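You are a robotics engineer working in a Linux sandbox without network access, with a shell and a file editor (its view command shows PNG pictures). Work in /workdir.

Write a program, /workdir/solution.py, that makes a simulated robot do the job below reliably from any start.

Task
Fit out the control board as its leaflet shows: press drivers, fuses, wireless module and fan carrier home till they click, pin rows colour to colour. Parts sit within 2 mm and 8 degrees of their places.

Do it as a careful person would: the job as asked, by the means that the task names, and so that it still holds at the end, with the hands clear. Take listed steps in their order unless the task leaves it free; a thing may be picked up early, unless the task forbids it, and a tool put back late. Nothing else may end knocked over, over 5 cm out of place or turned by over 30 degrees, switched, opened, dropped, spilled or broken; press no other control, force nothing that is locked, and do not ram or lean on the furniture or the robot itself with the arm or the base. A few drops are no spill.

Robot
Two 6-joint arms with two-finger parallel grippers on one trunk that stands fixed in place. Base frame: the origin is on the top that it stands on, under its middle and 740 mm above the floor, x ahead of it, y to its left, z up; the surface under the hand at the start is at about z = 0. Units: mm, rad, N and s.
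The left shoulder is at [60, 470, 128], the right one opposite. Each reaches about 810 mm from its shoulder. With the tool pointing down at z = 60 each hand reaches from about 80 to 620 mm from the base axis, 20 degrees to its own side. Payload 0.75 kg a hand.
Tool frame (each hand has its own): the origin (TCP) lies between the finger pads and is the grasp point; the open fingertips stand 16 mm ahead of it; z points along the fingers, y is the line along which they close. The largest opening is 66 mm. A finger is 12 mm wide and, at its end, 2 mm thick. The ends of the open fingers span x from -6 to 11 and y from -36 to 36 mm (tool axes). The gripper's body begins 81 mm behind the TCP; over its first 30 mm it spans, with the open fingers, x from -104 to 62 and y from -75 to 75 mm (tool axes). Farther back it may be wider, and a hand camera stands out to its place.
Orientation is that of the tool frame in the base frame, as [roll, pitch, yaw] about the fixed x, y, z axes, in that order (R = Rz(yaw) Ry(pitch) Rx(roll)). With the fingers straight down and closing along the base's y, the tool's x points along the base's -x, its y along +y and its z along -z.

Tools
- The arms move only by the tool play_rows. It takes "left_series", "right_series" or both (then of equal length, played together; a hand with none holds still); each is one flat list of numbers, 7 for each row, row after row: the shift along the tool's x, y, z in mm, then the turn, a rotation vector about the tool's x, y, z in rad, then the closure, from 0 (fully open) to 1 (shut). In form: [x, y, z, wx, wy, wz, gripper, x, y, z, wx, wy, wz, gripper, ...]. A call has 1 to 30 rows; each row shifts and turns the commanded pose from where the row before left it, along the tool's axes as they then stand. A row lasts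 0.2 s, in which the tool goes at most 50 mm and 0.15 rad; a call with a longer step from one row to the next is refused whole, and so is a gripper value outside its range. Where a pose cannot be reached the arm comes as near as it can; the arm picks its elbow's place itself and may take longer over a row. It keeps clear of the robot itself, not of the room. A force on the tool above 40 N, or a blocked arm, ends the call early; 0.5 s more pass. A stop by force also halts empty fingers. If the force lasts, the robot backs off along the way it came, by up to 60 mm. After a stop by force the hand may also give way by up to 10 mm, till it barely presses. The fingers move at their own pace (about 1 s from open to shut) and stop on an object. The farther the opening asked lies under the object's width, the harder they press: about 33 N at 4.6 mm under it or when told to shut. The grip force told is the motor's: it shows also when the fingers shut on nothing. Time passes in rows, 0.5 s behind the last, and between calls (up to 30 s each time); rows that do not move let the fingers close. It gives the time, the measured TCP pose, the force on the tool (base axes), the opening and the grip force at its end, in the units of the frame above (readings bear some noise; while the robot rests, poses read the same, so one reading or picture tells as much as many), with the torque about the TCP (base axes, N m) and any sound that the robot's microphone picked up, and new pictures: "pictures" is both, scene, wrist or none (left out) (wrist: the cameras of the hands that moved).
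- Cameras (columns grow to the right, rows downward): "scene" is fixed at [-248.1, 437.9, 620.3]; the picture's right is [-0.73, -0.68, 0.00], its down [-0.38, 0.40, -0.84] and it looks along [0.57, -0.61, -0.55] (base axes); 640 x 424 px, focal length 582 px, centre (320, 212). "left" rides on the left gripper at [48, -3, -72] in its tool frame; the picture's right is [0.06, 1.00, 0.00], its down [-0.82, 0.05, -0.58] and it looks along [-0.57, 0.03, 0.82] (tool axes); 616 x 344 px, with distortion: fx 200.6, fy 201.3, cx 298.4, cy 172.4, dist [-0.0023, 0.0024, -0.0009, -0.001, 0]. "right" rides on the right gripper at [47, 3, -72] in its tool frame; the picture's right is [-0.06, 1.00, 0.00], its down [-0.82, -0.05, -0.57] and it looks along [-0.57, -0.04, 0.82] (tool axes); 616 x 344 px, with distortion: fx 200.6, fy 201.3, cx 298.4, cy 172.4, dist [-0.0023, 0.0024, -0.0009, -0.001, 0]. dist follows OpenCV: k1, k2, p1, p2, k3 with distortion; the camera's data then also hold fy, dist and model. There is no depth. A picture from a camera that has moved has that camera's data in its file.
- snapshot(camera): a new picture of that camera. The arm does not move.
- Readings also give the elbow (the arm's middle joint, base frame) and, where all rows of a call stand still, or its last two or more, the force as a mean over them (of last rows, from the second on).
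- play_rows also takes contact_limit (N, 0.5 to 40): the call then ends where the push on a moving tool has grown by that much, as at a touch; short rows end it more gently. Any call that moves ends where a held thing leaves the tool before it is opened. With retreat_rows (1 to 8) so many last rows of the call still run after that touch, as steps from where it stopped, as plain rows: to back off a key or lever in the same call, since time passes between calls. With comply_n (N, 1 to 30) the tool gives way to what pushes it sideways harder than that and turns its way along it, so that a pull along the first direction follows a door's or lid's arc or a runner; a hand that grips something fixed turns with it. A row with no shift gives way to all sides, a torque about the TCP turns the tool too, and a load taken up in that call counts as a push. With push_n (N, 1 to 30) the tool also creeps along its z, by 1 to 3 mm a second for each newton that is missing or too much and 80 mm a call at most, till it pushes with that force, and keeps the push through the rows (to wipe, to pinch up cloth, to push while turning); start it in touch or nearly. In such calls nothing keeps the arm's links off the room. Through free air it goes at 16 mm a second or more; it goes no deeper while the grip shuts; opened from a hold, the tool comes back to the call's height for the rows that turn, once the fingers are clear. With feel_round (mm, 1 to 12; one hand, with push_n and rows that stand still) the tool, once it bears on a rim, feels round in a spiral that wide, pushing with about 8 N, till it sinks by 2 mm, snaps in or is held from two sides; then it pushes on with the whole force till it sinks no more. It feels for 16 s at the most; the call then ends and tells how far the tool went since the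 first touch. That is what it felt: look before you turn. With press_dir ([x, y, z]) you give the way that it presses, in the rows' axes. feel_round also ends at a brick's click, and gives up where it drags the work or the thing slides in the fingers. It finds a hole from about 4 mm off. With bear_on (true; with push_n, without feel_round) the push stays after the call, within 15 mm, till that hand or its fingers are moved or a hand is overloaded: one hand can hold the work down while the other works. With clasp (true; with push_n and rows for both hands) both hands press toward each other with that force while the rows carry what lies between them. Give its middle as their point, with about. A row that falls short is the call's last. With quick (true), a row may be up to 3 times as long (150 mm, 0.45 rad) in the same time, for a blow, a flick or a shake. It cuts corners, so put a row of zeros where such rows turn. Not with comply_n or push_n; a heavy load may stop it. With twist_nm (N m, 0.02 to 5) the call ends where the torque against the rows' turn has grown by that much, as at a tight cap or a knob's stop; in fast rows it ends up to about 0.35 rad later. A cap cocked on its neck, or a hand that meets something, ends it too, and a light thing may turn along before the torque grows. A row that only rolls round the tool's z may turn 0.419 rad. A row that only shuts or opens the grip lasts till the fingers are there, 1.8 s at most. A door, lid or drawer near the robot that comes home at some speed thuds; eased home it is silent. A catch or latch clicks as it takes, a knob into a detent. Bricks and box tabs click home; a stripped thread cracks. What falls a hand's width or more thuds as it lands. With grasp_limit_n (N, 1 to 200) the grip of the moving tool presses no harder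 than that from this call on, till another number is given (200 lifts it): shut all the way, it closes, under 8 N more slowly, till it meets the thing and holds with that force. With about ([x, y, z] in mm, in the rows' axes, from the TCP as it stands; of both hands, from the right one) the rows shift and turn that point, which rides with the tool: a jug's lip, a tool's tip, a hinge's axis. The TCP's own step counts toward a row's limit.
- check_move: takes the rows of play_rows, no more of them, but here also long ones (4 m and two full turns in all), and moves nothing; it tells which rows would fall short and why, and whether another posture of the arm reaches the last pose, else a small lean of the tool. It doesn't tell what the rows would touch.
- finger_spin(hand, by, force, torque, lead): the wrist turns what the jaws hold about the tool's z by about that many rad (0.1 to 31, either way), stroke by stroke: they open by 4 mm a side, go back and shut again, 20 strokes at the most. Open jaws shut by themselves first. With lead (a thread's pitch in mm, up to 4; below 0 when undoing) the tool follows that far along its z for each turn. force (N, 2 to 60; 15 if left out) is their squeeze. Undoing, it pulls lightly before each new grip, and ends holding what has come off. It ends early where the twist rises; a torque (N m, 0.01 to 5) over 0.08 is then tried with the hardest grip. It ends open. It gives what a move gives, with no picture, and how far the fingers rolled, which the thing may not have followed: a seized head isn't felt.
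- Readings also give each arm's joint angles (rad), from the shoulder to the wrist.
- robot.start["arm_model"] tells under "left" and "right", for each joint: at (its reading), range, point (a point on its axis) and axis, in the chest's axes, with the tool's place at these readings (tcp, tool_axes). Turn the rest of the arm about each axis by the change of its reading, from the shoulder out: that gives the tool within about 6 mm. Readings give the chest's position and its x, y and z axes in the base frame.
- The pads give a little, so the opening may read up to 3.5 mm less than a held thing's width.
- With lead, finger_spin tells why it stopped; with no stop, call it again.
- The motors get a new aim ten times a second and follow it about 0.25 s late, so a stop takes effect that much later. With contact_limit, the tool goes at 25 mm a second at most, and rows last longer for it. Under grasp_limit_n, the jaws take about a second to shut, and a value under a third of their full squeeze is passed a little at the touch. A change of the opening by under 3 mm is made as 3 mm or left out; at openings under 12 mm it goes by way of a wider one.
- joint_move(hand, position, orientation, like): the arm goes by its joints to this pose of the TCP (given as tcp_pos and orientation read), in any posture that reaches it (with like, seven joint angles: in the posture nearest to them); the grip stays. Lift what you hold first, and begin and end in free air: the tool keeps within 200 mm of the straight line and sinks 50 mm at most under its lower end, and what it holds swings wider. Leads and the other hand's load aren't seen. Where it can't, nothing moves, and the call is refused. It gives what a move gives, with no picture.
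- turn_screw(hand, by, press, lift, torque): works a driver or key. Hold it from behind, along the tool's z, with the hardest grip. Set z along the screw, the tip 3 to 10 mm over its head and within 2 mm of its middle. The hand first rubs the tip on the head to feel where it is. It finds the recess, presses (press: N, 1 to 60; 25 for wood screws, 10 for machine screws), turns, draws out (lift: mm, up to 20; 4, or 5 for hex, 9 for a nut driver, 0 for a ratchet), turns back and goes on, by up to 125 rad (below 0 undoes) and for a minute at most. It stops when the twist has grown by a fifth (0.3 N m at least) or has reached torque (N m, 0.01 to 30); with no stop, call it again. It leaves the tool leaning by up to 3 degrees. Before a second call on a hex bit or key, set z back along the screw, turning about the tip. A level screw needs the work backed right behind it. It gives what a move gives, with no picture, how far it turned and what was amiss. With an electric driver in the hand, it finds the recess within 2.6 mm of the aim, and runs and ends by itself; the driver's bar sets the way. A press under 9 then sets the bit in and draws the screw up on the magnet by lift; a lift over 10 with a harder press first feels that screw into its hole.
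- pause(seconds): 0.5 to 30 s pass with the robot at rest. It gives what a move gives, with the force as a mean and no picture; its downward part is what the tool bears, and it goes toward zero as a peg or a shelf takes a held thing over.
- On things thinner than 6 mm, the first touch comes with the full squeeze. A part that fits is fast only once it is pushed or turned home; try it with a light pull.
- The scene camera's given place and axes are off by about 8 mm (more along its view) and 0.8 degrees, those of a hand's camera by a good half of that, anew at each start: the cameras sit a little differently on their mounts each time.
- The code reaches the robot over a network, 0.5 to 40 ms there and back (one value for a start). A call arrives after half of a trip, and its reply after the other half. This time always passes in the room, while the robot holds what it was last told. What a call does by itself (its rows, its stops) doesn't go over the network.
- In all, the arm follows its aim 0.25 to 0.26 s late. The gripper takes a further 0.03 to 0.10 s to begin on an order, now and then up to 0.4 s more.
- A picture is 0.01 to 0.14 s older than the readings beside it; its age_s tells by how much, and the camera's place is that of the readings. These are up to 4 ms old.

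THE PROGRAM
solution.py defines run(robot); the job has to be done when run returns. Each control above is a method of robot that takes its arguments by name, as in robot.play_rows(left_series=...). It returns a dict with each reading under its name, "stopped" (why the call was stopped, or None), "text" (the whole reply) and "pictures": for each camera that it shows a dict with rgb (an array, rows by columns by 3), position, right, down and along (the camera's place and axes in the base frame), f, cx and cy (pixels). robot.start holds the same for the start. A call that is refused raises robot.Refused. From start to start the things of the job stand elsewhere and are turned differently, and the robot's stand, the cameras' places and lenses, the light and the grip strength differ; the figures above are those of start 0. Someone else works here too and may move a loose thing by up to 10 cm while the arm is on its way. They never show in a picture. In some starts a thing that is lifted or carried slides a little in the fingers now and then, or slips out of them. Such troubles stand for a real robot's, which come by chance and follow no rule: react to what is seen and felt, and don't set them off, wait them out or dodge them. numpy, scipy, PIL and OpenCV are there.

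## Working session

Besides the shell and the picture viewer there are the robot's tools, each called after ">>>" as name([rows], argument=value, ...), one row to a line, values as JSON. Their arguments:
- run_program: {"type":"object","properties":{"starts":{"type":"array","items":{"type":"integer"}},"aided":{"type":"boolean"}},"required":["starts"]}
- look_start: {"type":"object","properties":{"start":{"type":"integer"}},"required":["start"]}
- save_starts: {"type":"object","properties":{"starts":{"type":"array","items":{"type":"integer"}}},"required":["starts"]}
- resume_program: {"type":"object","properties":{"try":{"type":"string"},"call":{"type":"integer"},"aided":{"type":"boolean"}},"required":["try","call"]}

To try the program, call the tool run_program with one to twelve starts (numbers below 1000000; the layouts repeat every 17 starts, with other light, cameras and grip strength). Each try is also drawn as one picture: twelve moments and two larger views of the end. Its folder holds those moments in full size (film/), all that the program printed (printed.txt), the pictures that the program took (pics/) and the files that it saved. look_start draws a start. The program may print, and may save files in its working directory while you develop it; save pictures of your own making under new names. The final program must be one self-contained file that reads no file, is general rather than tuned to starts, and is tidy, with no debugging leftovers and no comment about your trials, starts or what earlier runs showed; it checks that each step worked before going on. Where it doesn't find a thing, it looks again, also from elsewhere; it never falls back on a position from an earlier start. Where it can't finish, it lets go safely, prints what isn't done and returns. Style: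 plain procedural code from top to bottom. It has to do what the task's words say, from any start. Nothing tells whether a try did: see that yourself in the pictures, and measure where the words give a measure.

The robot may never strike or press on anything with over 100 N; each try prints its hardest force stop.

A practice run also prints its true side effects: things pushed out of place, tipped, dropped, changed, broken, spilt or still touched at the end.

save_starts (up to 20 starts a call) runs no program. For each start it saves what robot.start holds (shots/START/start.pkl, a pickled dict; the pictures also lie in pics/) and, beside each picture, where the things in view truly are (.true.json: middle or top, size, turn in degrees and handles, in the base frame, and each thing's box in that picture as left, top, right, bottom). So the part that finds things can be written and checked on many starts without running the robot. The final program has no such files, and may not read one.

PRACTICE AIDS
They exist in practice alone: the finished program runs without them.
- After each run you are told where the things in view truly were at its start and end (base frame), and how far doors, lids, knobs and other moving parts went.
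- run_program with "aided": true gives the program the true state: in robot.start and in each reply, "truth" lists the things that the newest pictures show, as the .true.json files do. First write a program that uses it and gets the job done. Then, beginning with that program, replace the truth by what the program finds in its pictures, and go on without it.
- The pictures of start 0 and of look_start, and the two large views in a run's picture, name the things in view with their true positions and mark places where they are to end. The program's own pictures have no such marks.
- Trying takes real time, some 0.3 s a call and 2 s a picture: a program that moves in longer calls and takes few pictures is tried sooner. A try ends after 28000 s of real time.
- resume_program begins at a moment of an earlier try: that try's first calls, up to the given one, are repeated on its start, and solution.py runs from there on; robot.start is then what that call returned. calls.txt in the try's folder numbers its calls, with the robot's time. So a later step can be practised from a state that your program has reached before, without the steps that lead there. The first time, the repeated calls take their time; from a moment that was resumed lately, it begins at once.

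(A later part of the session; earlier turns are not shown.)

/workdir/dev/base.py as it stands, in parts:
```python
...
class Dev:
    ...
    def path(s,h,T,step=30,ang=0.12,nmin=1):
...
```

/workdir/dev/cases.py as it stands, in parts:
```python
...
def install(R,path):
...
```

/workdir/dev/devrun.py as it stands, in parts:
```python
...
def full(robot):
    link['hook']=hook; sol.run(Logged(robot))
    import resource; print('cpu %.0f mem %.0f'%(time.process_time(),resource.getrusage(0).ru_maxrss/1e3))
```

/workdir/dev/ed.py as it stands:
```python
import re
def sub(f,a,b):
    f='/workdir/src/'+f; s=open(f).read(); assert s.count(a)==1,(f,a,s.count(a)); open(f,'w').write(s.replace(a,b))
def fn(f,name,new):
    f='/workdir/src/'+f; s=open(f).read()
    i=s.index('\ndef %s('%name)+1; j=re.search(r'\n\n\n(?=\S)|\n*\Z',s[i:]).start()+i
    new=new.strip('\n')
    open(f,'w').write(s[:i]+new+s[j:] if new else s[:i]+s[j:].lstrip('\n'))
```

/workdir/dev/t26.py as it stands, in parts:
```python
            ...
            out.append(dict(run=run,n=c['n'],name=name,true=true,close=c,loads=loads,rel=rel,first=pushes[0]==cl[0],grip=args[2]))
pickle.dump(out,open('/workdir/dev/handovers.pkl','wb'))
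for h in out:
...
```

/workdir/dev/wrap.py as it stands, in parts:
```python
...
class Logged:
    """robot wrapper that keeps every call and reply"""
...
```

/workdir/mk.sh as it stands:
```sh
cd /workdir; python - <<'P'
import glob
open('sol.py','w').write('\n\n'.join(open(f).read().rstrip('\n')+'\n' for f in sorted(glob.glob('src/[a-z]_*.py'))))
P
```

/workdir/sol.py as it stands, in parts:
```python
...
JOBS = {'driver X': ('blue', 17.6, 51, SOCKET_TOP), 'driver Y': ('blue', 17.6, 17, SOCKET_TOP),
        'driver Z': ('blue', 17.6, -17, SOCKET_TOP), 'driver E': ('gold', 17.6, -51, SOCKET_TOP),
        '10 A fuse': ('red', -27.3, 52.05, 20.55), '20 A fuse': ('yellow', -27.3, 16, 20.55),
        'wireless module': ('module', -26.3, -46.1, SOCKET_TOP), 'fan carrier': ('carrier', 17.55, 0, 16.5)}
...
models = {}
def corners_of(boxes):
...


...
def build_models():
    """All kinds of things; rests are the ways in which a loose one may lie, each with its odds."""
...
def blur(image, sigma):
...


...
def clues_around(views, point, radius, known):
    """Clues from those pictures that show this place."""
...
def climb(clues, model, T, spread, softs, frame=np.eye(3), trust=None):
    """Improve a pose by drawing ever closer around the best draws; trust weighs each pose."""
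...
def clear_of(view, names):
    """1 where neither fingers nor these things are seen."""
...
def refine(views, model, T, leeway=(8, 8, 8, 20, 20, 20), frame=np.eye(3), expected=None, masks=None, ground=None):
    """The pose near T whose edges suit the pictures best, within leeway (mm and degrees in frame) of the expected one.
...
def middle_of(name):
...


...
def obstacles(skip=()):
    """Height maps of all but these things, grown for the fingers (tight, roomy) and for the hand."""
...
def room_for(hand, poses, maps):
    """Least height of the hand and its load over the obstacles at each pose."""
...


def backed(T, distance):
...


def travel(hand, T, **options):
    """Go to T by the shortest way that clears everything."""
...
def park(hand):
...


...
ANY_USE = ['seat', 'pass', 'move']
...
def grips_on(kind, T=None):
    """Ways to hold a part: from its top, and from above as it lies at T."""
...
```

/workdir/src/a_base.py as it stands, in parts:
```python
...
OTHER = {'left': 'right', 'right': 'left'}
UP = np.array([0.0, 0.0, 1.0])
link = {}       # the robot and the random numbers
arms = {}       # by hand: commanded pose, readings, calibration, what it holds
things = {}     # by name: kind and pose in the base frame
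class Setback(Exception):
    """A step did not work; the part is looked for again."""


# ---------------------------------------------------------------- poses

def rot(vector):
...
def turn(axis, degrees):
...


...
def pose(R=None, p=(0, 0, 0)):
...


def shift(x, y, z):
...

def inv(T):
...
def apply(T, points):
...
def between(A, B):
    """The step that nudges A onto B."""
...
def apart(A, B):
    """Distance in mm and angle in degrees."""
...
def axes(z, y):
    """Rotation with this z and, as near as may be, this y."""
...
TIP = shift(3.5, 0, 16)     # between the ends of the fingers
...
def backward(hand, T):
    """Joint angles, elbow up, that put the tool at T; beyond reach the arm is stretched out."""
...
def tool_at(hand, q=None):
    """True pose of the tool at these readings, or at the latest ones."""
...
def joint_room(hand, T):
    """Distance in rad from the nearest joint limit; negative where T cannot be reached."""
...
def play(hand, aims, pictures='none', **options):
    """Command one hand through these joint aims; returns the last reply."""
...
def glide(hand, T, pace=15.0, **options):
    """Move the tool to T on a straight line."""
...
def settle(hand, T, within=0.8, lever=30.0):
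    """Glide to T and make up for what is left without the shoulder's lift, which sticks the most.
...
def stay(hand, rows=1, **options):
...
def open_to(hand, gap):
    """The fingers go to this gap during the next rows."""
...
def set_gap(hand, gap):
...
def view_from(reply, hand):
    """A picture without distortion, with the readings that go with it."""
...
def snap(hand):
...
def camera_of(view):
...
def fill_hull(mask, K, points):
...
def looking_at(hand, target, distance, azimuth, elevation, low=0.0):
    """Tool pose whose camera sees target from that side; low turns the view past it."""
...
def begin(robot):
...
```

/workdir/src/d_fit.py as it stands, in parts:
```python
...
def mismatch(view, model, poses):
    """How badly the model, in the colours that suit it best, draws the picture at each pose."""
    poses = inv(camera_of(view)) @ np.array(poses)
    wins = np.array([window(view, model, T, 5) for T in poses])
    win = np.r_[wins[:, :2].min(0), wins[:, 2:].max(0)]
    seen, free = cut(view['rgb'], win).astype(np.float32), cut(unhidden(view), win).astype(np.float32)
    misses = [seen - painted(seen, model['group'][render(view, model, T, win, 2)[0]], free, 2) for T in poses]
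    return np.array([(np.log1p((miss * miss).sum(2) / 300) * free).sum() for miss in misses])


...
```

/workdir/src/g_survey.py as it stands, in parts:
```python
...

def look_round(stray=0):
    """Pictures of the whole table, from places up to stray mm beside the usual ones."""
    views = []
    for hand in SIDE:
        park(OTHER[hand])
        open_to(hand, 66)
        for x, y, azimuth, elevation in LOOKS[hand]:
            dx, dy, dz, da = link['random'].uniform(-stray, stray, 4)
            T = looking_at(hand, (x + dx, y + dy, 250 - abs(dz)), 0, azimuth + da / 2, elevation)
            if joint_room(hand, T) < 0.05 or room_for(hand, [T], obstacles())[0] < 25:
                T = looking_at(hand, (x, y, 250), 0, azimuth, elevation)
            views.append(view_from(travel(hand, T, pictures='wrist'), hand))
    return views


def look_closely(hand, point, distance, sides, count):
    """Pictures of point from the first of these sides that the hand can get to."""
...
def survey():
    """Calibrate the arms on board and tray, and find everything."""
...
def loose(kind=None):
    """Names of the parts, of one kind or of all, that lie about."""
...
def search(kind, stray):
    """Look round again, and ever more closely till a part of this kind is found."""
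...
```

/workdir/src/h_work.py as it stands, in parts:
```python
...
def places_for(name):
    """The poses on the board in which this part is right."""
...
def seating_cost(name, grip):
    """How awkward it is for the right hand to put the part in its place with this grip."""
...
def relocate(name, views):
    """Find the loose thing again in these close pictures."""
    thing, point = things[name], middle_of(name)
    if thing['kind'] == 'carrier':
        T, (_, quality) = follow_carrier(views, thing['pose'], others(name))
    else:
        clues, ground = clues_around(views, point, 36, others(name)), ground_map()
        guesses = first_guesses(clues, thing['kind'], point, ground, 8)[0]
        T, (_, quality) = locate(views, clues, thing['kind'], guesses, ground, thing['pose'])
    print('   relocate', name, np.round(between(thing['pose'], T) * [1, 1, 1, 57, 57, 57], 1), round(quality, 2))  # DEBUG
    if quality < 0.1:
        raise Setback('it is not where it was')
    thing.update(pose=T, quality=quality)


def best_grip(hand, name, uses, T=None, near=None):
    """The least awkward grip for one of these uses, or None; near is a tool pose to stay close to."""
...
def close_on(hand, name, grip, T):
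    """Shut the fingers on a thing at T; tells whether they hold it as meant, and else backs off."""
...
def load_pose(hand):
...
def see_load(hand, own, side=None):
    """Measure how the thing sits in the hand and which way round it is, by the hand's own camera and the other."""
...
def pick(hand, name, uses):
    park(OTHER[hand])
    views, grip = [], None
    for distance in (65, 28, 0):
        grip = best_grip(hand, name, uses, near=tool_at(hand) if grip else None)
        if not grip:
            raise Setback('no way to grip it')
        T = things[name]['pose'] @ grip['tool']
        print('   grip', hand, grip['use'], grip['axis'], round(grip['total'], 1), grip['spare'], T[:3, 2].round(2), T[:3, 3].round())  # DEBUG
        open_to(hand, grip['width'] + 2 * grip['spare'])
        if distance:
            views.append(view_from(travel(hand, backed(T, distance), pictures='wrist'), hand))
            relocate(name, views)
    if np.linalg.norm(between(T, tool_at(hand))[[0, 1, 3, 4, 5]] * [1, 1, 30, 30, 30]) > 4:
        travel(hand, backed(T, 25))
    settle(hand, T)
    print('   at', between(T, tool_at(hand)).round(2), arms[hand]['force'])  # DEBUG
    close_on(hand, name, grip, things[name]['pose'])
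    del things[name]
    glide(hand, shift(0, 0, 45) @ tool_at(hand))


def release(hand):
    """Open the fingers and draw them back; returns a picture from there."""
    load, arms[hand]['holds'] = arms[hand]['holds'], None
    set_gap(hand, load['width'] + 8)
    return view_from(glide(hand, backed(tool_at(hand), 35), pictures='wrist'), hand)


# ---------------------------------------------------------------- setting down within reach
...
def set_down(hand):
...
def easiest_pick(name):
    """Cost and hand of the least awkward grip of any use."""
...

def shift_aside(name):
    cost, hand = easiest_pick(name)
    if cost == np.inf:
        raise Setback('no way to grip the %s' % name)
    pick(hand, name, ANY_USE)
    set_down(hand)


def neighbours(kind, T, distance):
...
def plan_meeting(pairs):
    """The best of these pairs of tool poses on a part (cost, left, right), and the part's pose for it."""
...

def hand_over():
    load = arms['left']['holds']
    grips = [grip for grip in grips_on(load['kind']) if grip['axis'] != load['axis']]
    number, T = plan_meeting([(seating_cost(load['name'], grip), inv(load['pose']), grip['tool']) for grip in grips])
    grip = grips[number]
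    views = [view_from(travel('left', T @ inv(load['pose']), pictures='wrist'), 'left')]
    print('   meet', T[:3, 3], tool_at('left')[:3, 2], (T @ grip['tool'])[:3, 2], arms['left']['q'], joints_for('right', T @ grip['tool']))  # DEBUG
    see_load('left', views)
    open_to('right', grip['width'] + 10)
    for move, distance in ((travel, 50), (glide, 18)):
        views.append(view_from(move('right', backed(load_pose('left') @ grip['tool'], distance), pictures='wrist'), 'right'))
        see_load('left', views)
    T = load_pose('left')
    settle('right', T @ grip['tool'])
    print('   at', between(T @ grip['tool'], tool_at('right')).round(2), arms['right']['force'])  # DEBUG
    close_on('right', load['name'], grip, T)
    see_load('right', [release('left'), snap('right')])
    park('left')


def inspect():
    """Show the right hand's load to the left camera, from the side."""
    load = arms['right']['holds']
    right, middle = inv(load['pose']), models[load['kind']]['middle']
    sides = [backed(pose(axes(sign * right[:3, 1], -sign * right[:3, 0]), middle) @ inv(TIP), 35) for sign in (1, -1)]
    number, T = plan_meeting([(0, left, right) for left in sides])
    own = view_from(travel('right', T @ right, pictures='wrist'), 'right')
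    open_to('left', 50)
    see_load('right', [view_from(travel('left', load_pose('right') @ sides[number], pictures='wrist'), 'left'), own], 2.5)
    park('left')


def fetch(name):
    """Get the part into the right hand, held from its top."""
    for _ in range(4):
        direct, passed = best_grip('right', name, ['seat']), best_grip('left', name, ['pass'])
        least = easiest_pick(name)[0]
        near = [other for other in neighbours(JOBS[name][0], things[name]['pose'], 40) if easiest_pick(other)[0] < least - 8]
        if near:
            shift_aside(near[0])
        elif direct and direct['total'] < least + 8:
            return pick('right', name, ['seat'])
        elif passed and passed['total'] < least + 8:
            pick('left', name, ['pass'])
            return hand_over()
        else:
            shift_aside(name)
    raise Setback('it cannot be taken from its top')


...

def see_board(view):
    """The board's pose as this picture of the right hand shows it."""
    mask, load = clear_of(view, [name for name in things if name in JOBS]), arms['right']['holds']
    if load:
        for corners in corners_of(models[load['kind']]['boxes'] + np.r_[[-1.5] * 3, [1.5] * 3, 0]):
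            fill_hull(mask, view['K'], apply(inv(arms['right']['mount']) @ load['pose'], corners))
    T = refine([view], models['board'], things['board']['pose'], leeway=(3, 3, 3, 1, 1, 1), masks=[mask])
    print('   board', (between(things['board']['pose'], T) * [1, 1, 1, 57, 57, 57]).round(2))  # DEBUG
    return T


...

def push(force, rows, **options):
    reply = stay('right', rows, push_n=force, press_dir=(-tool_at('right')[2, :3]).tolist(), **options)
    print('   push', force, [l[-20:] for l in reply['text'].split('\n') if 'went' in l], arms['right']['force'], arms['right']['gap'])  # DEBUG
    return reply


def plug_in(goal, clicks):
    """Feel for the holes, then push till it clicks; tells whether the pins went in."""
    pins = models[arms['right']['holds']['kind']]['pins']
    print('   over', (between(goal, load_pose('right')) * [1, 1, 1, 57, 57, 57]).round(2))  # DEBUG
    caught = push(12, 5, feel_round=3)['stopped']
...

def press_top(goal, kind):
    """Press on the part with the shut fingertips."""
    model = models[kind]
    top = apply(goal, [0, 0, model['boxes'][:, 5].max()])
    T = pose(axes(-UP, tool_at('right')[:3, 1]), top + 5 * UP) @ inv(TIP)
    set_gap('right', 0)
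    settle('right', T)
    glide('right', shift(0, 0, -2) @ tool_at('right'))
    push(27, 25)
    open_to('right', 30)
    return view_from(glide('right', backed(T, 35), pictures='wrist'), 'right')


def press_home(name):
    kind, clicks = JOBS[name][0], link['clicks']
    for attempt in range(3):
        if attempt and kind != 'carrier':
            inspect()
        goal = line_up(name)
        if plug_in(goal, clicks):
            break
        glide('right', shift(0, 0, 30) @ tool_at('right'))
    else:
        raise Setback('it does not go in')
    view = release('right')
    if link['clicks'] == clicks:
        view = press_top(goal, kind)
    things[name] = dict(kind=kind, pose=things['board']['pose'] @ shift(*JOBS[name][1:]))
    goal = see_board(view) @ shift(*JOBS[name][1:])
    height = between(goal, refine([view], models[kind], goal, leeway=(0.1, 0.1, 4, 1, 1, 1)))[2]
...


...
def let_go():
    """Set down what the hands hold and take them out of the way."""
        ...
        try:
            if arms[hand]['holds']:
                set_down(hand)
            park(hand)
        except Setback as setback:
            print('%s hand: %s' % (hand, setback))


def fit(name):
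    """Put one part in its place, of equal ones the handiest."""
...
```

View /workdir/v/a.png

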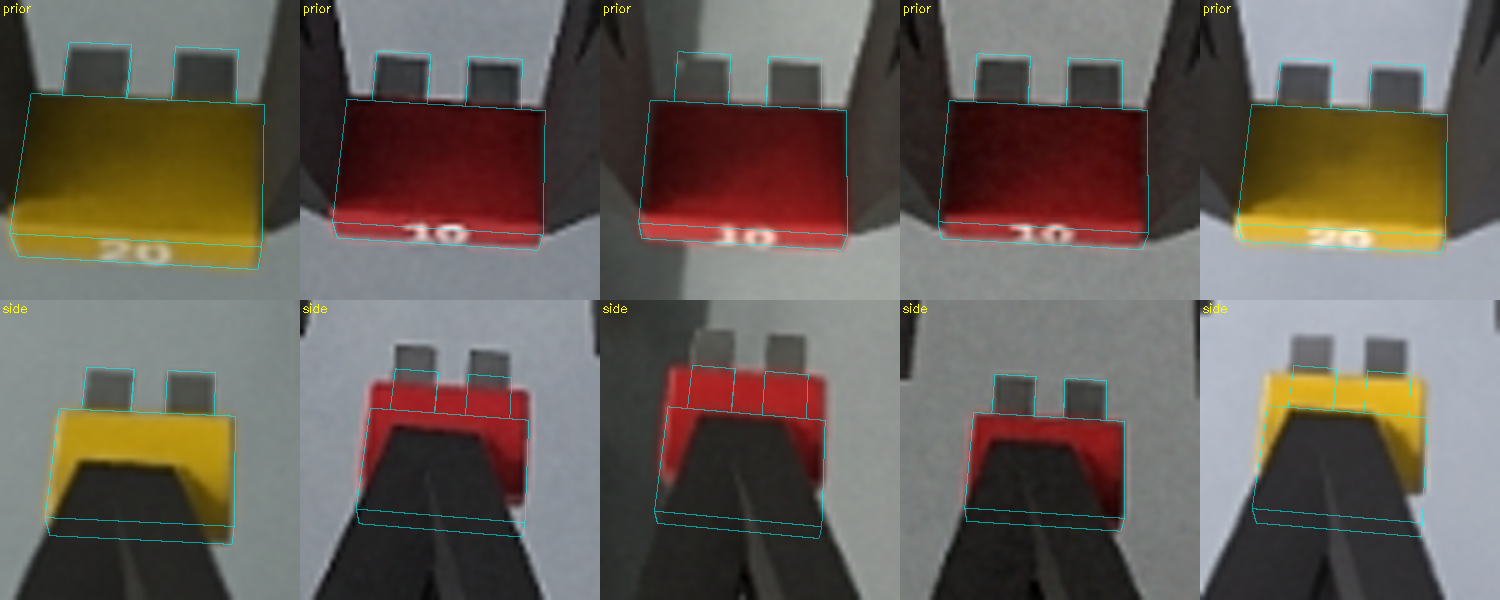

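```bash
cd /workdir; cat > /tmp/e4.py <<'P'
import sys; sys.path.insert(0,'/workdir/dev')
from ed import *
sub('d_fit.py','''    return np.array([(np.log1p((miss * miss).sum(2) / 300) * free).sum() for miss in misses])''','''    misses = [miss * free[..., None] - 0.9 * blur(miss * free[..., None], 2.5) for miss in misses]
    return np.array([(np.log1p((miss * miss).sum(2) / 300) * free).sum() for miss in misses])''')
P
python /tmp/e4.py; sh mk.sh; cd dev; python t29.py | awk '{r=$13/$11; print $1,$2,$3,$4,$5,"prior",$7,"best",$10, "p/b", $8/$11, "o/b", r}' | awk '$9>6||$9<-6||$13<1.25' ; python t27.py | grep -E "fuse|^ *\["
```

```text
0 295 10 A fuse L q0.00 -24 [ 0.2 -0.   0.9 -2.7 -3.1 -1.7] after [-0.1 -0.8  0.2 -2.1 -2.6 -0.7] q0.00 -12
0 340 20 A fuse L q0.00 -14 [-0.2 -0.3 -1.  -6.4 -3.6 -1.2] after [ 0.5 -0.4  0.  -2.2 -2.4 -0.4] q0.00 -7
3 248 10 A fuse L q0.00 -4 [ 0.5  0.7  0.6 -3.8 -2.3 -3. ] after [ 0.3  0.1  0.8 -0.1 -2.4  0.3] q0.00 -11
3 462 20 A fuse L q0.00 -6 [-1.   0.8  1.  -6.8 -2.5 -1.2] after [-0.4 -0.8  1.2 -4.1 -3.8 -2.6] q0.00 +9
6 223 10 A fuse L q0.00 -0 [ 0.   0.2 -0.8 -7.8 -2.6 -0.7] after [ 0.7 -0.1  0.5 -1.3 -1.3 -0.7] q0.00 -5
6 253 20 A fuse L q0.00 -3 [ 0.8 -0.5  0.7 -4.  -2.3  0.5] after [ 0.4 -0.3  0.6 -2.6 -3.5 -1.8] q0.00 +6
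7 307 10 A fuse L q0.00 -13 [-0.3  0.9 -0.3 -2.9 -0.3 -1.7] after [-0.3  0.3  0.8  1.1 -1.  -0.2] q0.00 -11
7 341 20 A fuse L q0.00 +5 [ 1.2  1.6  0.4 -1.8 -2.5  3.1] after [-0.2  0.1  0.5 -0.5 -2.4 -0.5] q0.00 -22
14 291 10 A fuse L q0.00 +15 [ 0.1  1.5 -0.4 -5.8 -2.2 -1.8] after [ 0.1 -0.3  0.2 -1.3 -1.7 -1.4] q0.00 +16
14 319 20 A fuse L q0.00 +6 [ 0.3 -1.3 -0.9  2.2 -2.8 -0.9] after [ 0.2 -0.4 -1.  -2.  -1.9 -0.5] q0.00 +2
16 185 10 A fuse L q0.00 -4 [ 1.8  0.9 -0.1  3.3 -3.6  0.5] after [ 0.9  0.4 -0.1  3.4 -3.6  0.7] q0.00 +4
16 215 20 A fuse L q0.00 -15 [ 0.9  0.1  0.2 -6.1 -3.2  0.9] after [ 0.9 -0.2  0.6 -1.1 -2.1 -0.2] q0.00 -2
[ 0.18  0.09  0.06 -1.4  -1.34 -0.14  0.16 -0.13  0.31 -0.13 -1.36 -0.14] 
 [0.73 0.89 1.11 2.72 1.19 1.19 0.55 0.35 0.89 1.64 1.35 0.77]Traceback (most recent call last):
  File "/workdir/dev/t29.py", line 13, in <module>
    U=varied(T,m['middle'],fr,np.array([[0,0,0,0,a,0.]]))[0]; cands.append(slid(cl,m,U,fr,3))
                                                                           ~~~~^^^^^^^^^^^^^
TypeError: slid() missing 1 required positional argument: 'swings'
```

```bash
cd /workdir; cat > /tmp/e5.py <<'P'
import sys; sys.path.insert(0,'/workdir/dev')
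from ed import *
sub('h_work.py','''    if quality < 0.1:
        raise Setback('it is not where it was')
''','''    if quality < 0.1:
        del things[name]
        raise Setback('the %s is not where it was' % name)
''')
fn('h_work.py','pick','''
def look_across(hand, name, tool):
    """A picture of the thing from beside the line of sight that the hand has at this pose."""
    point = middle_of(name)
    away = (tool @ arms[hand]['mount'])[:3, 3] - point
    sides = [(np.degrees(np.arctan2(away[1], away[0])) + angle, elevation)
             for elevation in (50, 65) for angle in (90, -90, 60, -60, 120, -120)]
    return look_closely(hand, point, 130, sides, 1) or look_closely(hand, point, 170, sides, 1)


def pick(hand, name, uses):
    """Come down on the thing in stages, looking at it anew from each, and lift it."""
    grip = best_grip(hand, name, uses)
    if not grip:
        raise Setback('no way to grip the %s' % name)
    park(OTHER[hand])
    open_to(hand, max(grip['width'] + 10, 40))
    views = [] if JOBS[name][0] == 'carrier' else look_across(hand, name, things[name]['pose'] @ grip['tool'])
    for distance in (65, 28, 28, 0):
        T = things[name]['pose'] @ grip['tool']
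        print('   grip', hand, grip['use'], grip['axis'], round(grip['total'], 1), grip['spare'], T[:3, 2].round(2), T[:3, 3].round())  # DEBUG
        open_to(hand, grip['width'] + 2 * grip['spare'])
        off = apart(backed(T, 28), tool_at(hand))
        if distance and (off[0] > 4 or off[1] > 6 or distance > 28):
            views.append(view_from(travel(hand, backed(T, distance), pictures='wrist'), hand))
            relocate(name, views[-3:])
            grip = best_grip(hand, name, uses, near=tool_at(hand))
        if not grip:
            raise Setback('no way to grip the %s' % name)
    if off[0] > 4 or off[1] > 6:
        travel(hand, backed(T, 25))
    settle(hand, T)
    print('   at', between(T, tool_at(hand)).round(2), arms[hand]['force'])  # DEBUG
    if not close_on(hand, name, grip, things[name]['pose']):
        raise Setback('the grip missed')
    del things[name]
    glide(hand, shift(0, 0, 45) @ tool_at(hand))
''')
fn('h_work.py','release','''
def release(hand):
    """Open the fingers and draw them back; returns a picture from there."""
    arms[hand]['holds'] = None
    set_gap(hand, arms[hand]['gap'] + 9)
    return view_from(glide(hand, backed(tool_at(hand), 35), pictures='wrist'), hand)
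''')
fn('h_work.py','hand_over','''
def offer():
    """Hold the left hand's load out to the right one; returns the grip with which that is to take it."""
    load = arms['left']['holds']
    grips = [grip for grip in grips_on(load['kind']) if grip['axis'] != load['axis']]
    for _ in range(2):
        planned = load['pose']
        number, T = plan_meeting([(seating_cost(load['name'], grip), inv(planned), grip['tool']) for grip in grips])
        see_load('left', view_from(travel('left', T @ inv(planned), pictures='wrist'), 'left'))
        if apart(planned, load['pose'])[1] < 10:
            break
    return grips[number]


def see_offered(view, T):
    """The left hand's load as the right camera sees it, near T; its distance is taken from the arms."""
    model = models[arms['left']['holds']['kind']]
    middle, camera = apply(T, model['middle']), camera_of(view)
    frame = axes(middle - camera[:3, 3], camera[:3, 0])
    clues = clues_around([view], middle, model['radius'] + 18, list(things))
    T = climb(clues, model, T, [3, 3, 0, 0, 0, 0], [1.5, 1.5, 1.5, 0, 0], frame)
    return refine([view], model, T, (3, 3, 0.7, 1.5, 1.5, 1.5), frame, load_pose('left'))


def hand_over():
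    name, grip = arms['left']['holds']['name'], offer()
    for short in (0, 2.5):
        T = load_pose('left')
        open_to('right', grip['width'] + 12)
        for move, distance in ((travel, 50), (glide, 18)):
            T = see_offered(view_from(move('right', backed(T @ grip['tool'], distance), pictures='wrist'), 'right'), T)
        print('   offered', (inv(tool_at('right')) @ T)[:3, 3] - (inv(tool_at('right')) @ load_pose('left'))[:3, 3])  # DEBUG
        settle('right', backed(T @ grip['tool'], short))
        if close_on('right', name, grip, T):
            side = release('left')
            see_load('right', snap('right'), side)
            return park('left')
        see_load('left', snap('left'))
    raise Setback('the right hand cannot take it over')
''')
sub('h_work.py','''    see_load('right', [view_from(travel('left', load_pose('right') @ sides[number], pictures='wrist'), 'left'), own], 2.5)
''','''    side = view_from(travel('left', load_pose('right') @ sides[number], pictures='wrist'), 'left')
    see_load('right', snap('right'), side)
''')
sub('h_work.py','''    own = view_from(travel('right', T @ right, pictures='wrist'), 'right')
''','''    travel('right', T @ right)
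''')
sub('h_work.py','''    load = arms['right']['holds']
    right, middle =''','''    load = arms['right']['holds']
    if load['kind'] == 'carrier':
        return
    right, middle =''')
sub('h_work.py',"            return pick('right', name, ['seat'])\n","            pick('right', name, ['seat'])\n            return inspect()\n")
fn('h_work.py','see_board','''
def see_board(view):
    """The board's pose as this picture of the right hand shows it."""
    mask, load = clear_of(view, [name for name in things if name in JOBS]), arms['right']['holds']
    for corners in corners_of(models[load['kind']]['boxes'] + np.r_[[-1.5] * 3, [1.5] * 3, 0]):
        fill_hull(mask, view['K'], apply(inv(arms['right']['mount']) @ load['pose'], corners))
    T = refine([view], models['board'], things['board']['pose'], (1.5, 1.5, 1.5, 0.2, 0.2, 0.3), masks=[mask])
    print('   board', (between(things['board']['pose'], T) * [1, 1, 1, 57, 57, 57]).round(2))  # DEBUG
    return T
''')
fn('h_work.py','line_up','''
def line_up(name, twist):
    """Bring the pins just over their holes, turned by twist; returns the part's place as the right hand sees it."""
    load, board, model = arms['right']['holds'], things['board']['pose'], models[JOBS[name][0]]
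    place = max(places_for(name), key=lambda each: joint_room('right', board @ each @ inv(load['pose'])))

    def over(height):
        return board @ place @ pose(turn('z', twist), (model['pins'] + height) * UP) @ inv(load['pose'])

    for move, height in ((travel, 28), (glide, 9)):
        if joint_room('right', over(0)) < 0 or over(0)[2, 2] > -0.8 or apply(inv(load['pose']), TIP[:3, 3])[2] < -1.2:
            raise Setback('it sits badly in the fingers')
        view = view_from(move('right', over(height), pictures='wrist'), 'right')
        if load['kind'] == 'carrier':
            see_load('right', view)
        else:
            kept = load['pose']; see_load('right', view); load['pose'] = kept  # DEBUG
            board = see_board(view)
    settle('right', over(2.5), 0.6, model['radius'] + 15)
    glide('right', shift(0, 0, -1.5) @ tool_at('right'))
    return board @ place
''')
fn('h_work.py','push','''
def push(force, rows, **options):
    """Push down; where that does not stop by itself, a last touch takes the strain out of the arm."""
    reply = stay('right', rows, push_n=force, press_dir=(-tool_at('right')[2, :3]).tolist(), **options)
    print('   push', force, [l[-20:] for l in reply['text'].split('\\n') if 'went' in l], arms['right']['force'], arms['right']['gap'])  # DEBUG
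    if not reply['stopped']:
        play('right', [backward('right', shift(0, 0, -6) @ arms['right']['aim'])], contact_limit=0.5)
        print('   eased', arms['right']['force'])  # DEBUG
''')
fn('h_work.py','plug_in','''
def plug_in(name, goal):
    """Feel for the holes and push; tells whether it clicked."""
    kind, clicks = JOBS[name][0], link['clicks']
    print('   over', (between(goal, load_pose('right')) * [1, 1, 1, 57, 57, 57]).round(2))  # DEBUG
    try:
        push(20, 5, feel_round=3)
        print('   now', (between(goal, load_pose('right')) * [1, 1, 1, 57, 57, 57]).round(2))  # DEBUG
        if link['clicks'] == clicks and between(goal, load_pose('right'))[2] < models[kind]['pins'] - 2.5:
            push(25, 20)
            print('   now', (between(goal, load_pose('right')) * [1, 1, 1, 57, 57, 57]).round(2))  # DEBUG
    except Setback:
        if link['clicks'] == clicks:
            things[name] = dict(kind=kind, pose=shift(0, 0, 4) @ goal)
            raise
    return link['clicks'] > clicks
''')
fn('h_work.py','press_top','')
fn('h_work.py','press_home','''
def press_home(name):
    for attempt, twist in enumerate((0, 0, 0.7, -0.7)):
        if attempt:
            inspect()
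        goal = line_up(name, twist)
        if plug_in(name, goal):
            things[name] = dict(kind=JOBS[name][0], pose=goal, seated=True)
            return release('right')
        glide('right', shift(0, 0, 30) @ tool_at('right'))
    raise Setback('it does not go in')
''')
sub('h_work.py','''        try:
            if arms[hand]['holds']:
''','''        try:
            if room_for(hand, [tool_at(hand)], obstacles())[0] < 10:
                glide(hand, shift(0, 0, 35) @ tool_at(hand))
            if arms[hand]['holds']:
''')
fn('h_work.py','run','''
def keep_at(name):
    """Try to fit this part till it is home; after a setback, look round again for whatever is missing."""
    kind = JOBS[name][0]
    for attempt in range(8):
        link['hook'](name, attempt)  # DEBUG
        try:
            if attempt > 1 or not loose(kind) or attempt and any(other not in things for other in JOBS):
                search(kind, 20 * max(attempt - 1, 0))
            fit(name)
        except MISHAPS as mishap:
            print('%s: %s' % (name, mishap))
            import traceback; isinstance(mishap, Setback) or print(traceback.format_exc())  # DEBUG
            let_go()
        if things.get(name, {}).get('seated'):
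            return
    raise Setback('giving up on the %s' % name)


def run(robot):
    begin(robot)
    build_models()
    try:
        survey()
        for name in JOBS:
            keep_at(name)
    except MISHAPS as mishap:
        print(mishap)
        import traceback; isinstance(mishap, Setback) or print(traceback.format_exc())  # DEBUG
    let_go()
    left = [name for name in JOBS if not things.get(name, {}).get('seated')]
    print('not done: ' + ', '.join(left) if left else 'all parts are home')
''')
sub('h_work.py',"        except Setback as setback:\n            print('%s hand: %s' % (hand, setback))","        except MISHAPS as mishap:\n            print('%s hand: %s' % (hand, mishap))")
sub('a_base.py','''    """A step did not work; the part is looked for again."""
''','''    """A step did not work; the part is looked for again."""


MISHAPS = (Setback, ValueError, cv2.error)      # the last two: a picture that shows too little to reckon with
''')
sub('g_survey.py','def look_round(stray=0):','''def look_from(hand, T):
    """A list with the picture from T; empty if the hand does not get there."""
    try:
        park(OTHER[hand])
        return [view_from(travel(hand, T, pictures='wrist'), hand)]
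    except Setback:
        return []


def look_round(stray=0):''')
sub('g_survey.py','''        park(OTHER[hand])
        open_to(hand, 66)
''','''        open_to(hand, 66)
''')
sub('g_survey.py','''                T = looking_at(hand, (x, y, 250), 0, azimuth, elevation)
            views.append(view_from(travel(hand, T, pictures='wrist'), hand))
''','''                T = looking_at(hand, (x, y, 250), 0, azimuth, elevation)
            views += look_from(hand, T)
''')
sub('g_survey.py','''            park(OTHER[hand])
            views.append(view_from(travel(hand, T, pictures='wrist'), hand))
''','''            views += look_from(hand, T)
''')
P
python /tmp/e5.py; sh mk.sh; python -c "import sol"; python - <<'P'
s=open('/workdir/dev/devrun.py').read()
s=s.replace("link['hook']=hook; sol.run(Logged(robot))","import cases; R=Logged(robot); cases.install(R,'cases.pkl'); link['hook']=hook; sol.run(R)")
open('/workdir/dev/devrun.py','w').write(s)
P
sed -n '/^def pick/,/^def release/p' src/h_work.py
```

```text
def pick(hand, name, uses):
    """Come down on the thing in stages, looking at it anew from each, and lift it."""
    grip = best_grip(hand, name, uses)
    if not grip:
        raise Setback('no way to grip the %s' % name)
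    park(OTHER[hand])
    open_to(hand, max(grip['width'] + 10, 40))
    views = [] if JOBS[name][0] == 'carrier' else look_across(hand, name, things[name]['pose'] @ grip['tool'])
    for distance in (65, 28, 28, 0):
        T = things[name]['pose'] @ grip['tool']
        print('   grip', hand, grip['use'], grip['axis'], round(grip['total'], 1), grip['spare'], T[:3, 2].round(2), T[:3, 3].round())  # DEBUG
        open_to(hand, grip['width'] + 2 * grip['spare'])
        off = apart(backed(T, 28), tool_at(hand))
        if distance and (off[0] > 4 or off[1] > 6 or distance > 28):
            views.append(view_from(travel(hand, backed(T, distance), pictures='wrist'), hand))
            relocate(name, views[-3:])
            grip = best_grip(hand, name, uses, near=tool_at(hand))
        if not grip:
            raise Setback('no way to grip the %s' % name)
    if off[0] > 4 or off[1] > 6:
        travel(hand, backed(T, 25))
    settle(hand, T)
    print('   at', between(T, tool_at(hand)).round(2), arms[hand]['force'])  # DEBUG
    if not close_on(hand, name, grip, things[name]['pose']):
        raise Setback('the grip missed')
    del things[name]
    glide(hand, shift(0, 0, 45) @ tool_at(hand))


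def release(hand):
```

```bash
cd /workdir; cat > /tmp/e6.py <<'P'
import sys; sys.path.insert(0,'/workdir/dev')
from ed import *
fn('h_work.py','pick','''
def pick(hand, name, grip, uses):
    """Come down on the thing in stages, looking at it anew from each, and lift it.

    Tells whether it did; from close by there may prove to be no grip for these uses."""
    def elsewhere(distance):
        return (np.array(apart(backed(things[name]['pose'] @ grip['tool'], distance), tool_at(hand))) > [4, 6]).any()

    park(OTHER[hand])
    open_to(hand, max(grip['width'] + 10, 40))
    views = [] if JOBS[name][0] == 'carrier' else look_across(hand, name, things[name]['pose'] @ grip['tool'])
    for distance in (65, 28, 28):
        if len(views) < 2 or elsewhere(distance):
            T = things[name]['pose'] @ grip['tool']
            print('   grip', hand, grip['use'], grip['axis'], round(grip['total'], 1), grip['spare'], T[:3, 2].round(2), T[:3, 3].round())  # DEBUG
            open_to(hand, grip['width'] + 2 * grip['spare'])
            views.append(view_from(travel(hand, backed(T, distance), pictures='wrist'), hand))
            relocate(name, views)
            grip = best_grip(hand, name, uses, near=tool_at(hand))
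            if not grip:
                return False
    T = things[name]['pose'] @ grip['tool']
    open_to(hand, grip['width'] + 2 * grip['spare'])
    if elsewhere(28):
        travel(hand, backed(T, 25))
    settle(hand, T)
    print('   at', between(T, tool_at(hand)).round(2), arms[hand]['force'])  # DEBUG
    if not close_on(hand, name, grip, things[name]['pose']):
        raise Setback('the grip missed')
    del things[name]
    glide(hand, shift(0, 0, 45) @ tool_at(hand))
    return True
''')
fn('h_work.py','shift_aside','''
def shift_aside(name):
    cost, hand = easiest_pick(name)
    if cost == np.inf:
        raise Setback('no way to grip the %s' % name)
    if pick(hand, name, best_grip(hand, name, ANY_USE), ANY_USE):
        set_down(hand)
''')
sub('h_work.py','''            pick('right', name, ['seat'])
            return inspect()
''','''            if pick('right', name, direct, ['seat']):
                return inspect()
''')
sub('h_work.py','''            pick('left', name, ['pass'])
            return hand_over()
''','''            if pick('left', name, passed, ['pass']):
                return hand_over()
''')
sub('h_work.py','''    for _ in range(4):
        direct,''','''    for _ in range(5):
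        direct,''')
P
python /tmp/e6.py; sh mk.sh; python -c "import sol"; pip list 2>/dev/null | grep -i -E "flake|lint"
```

```text
(no output)
```

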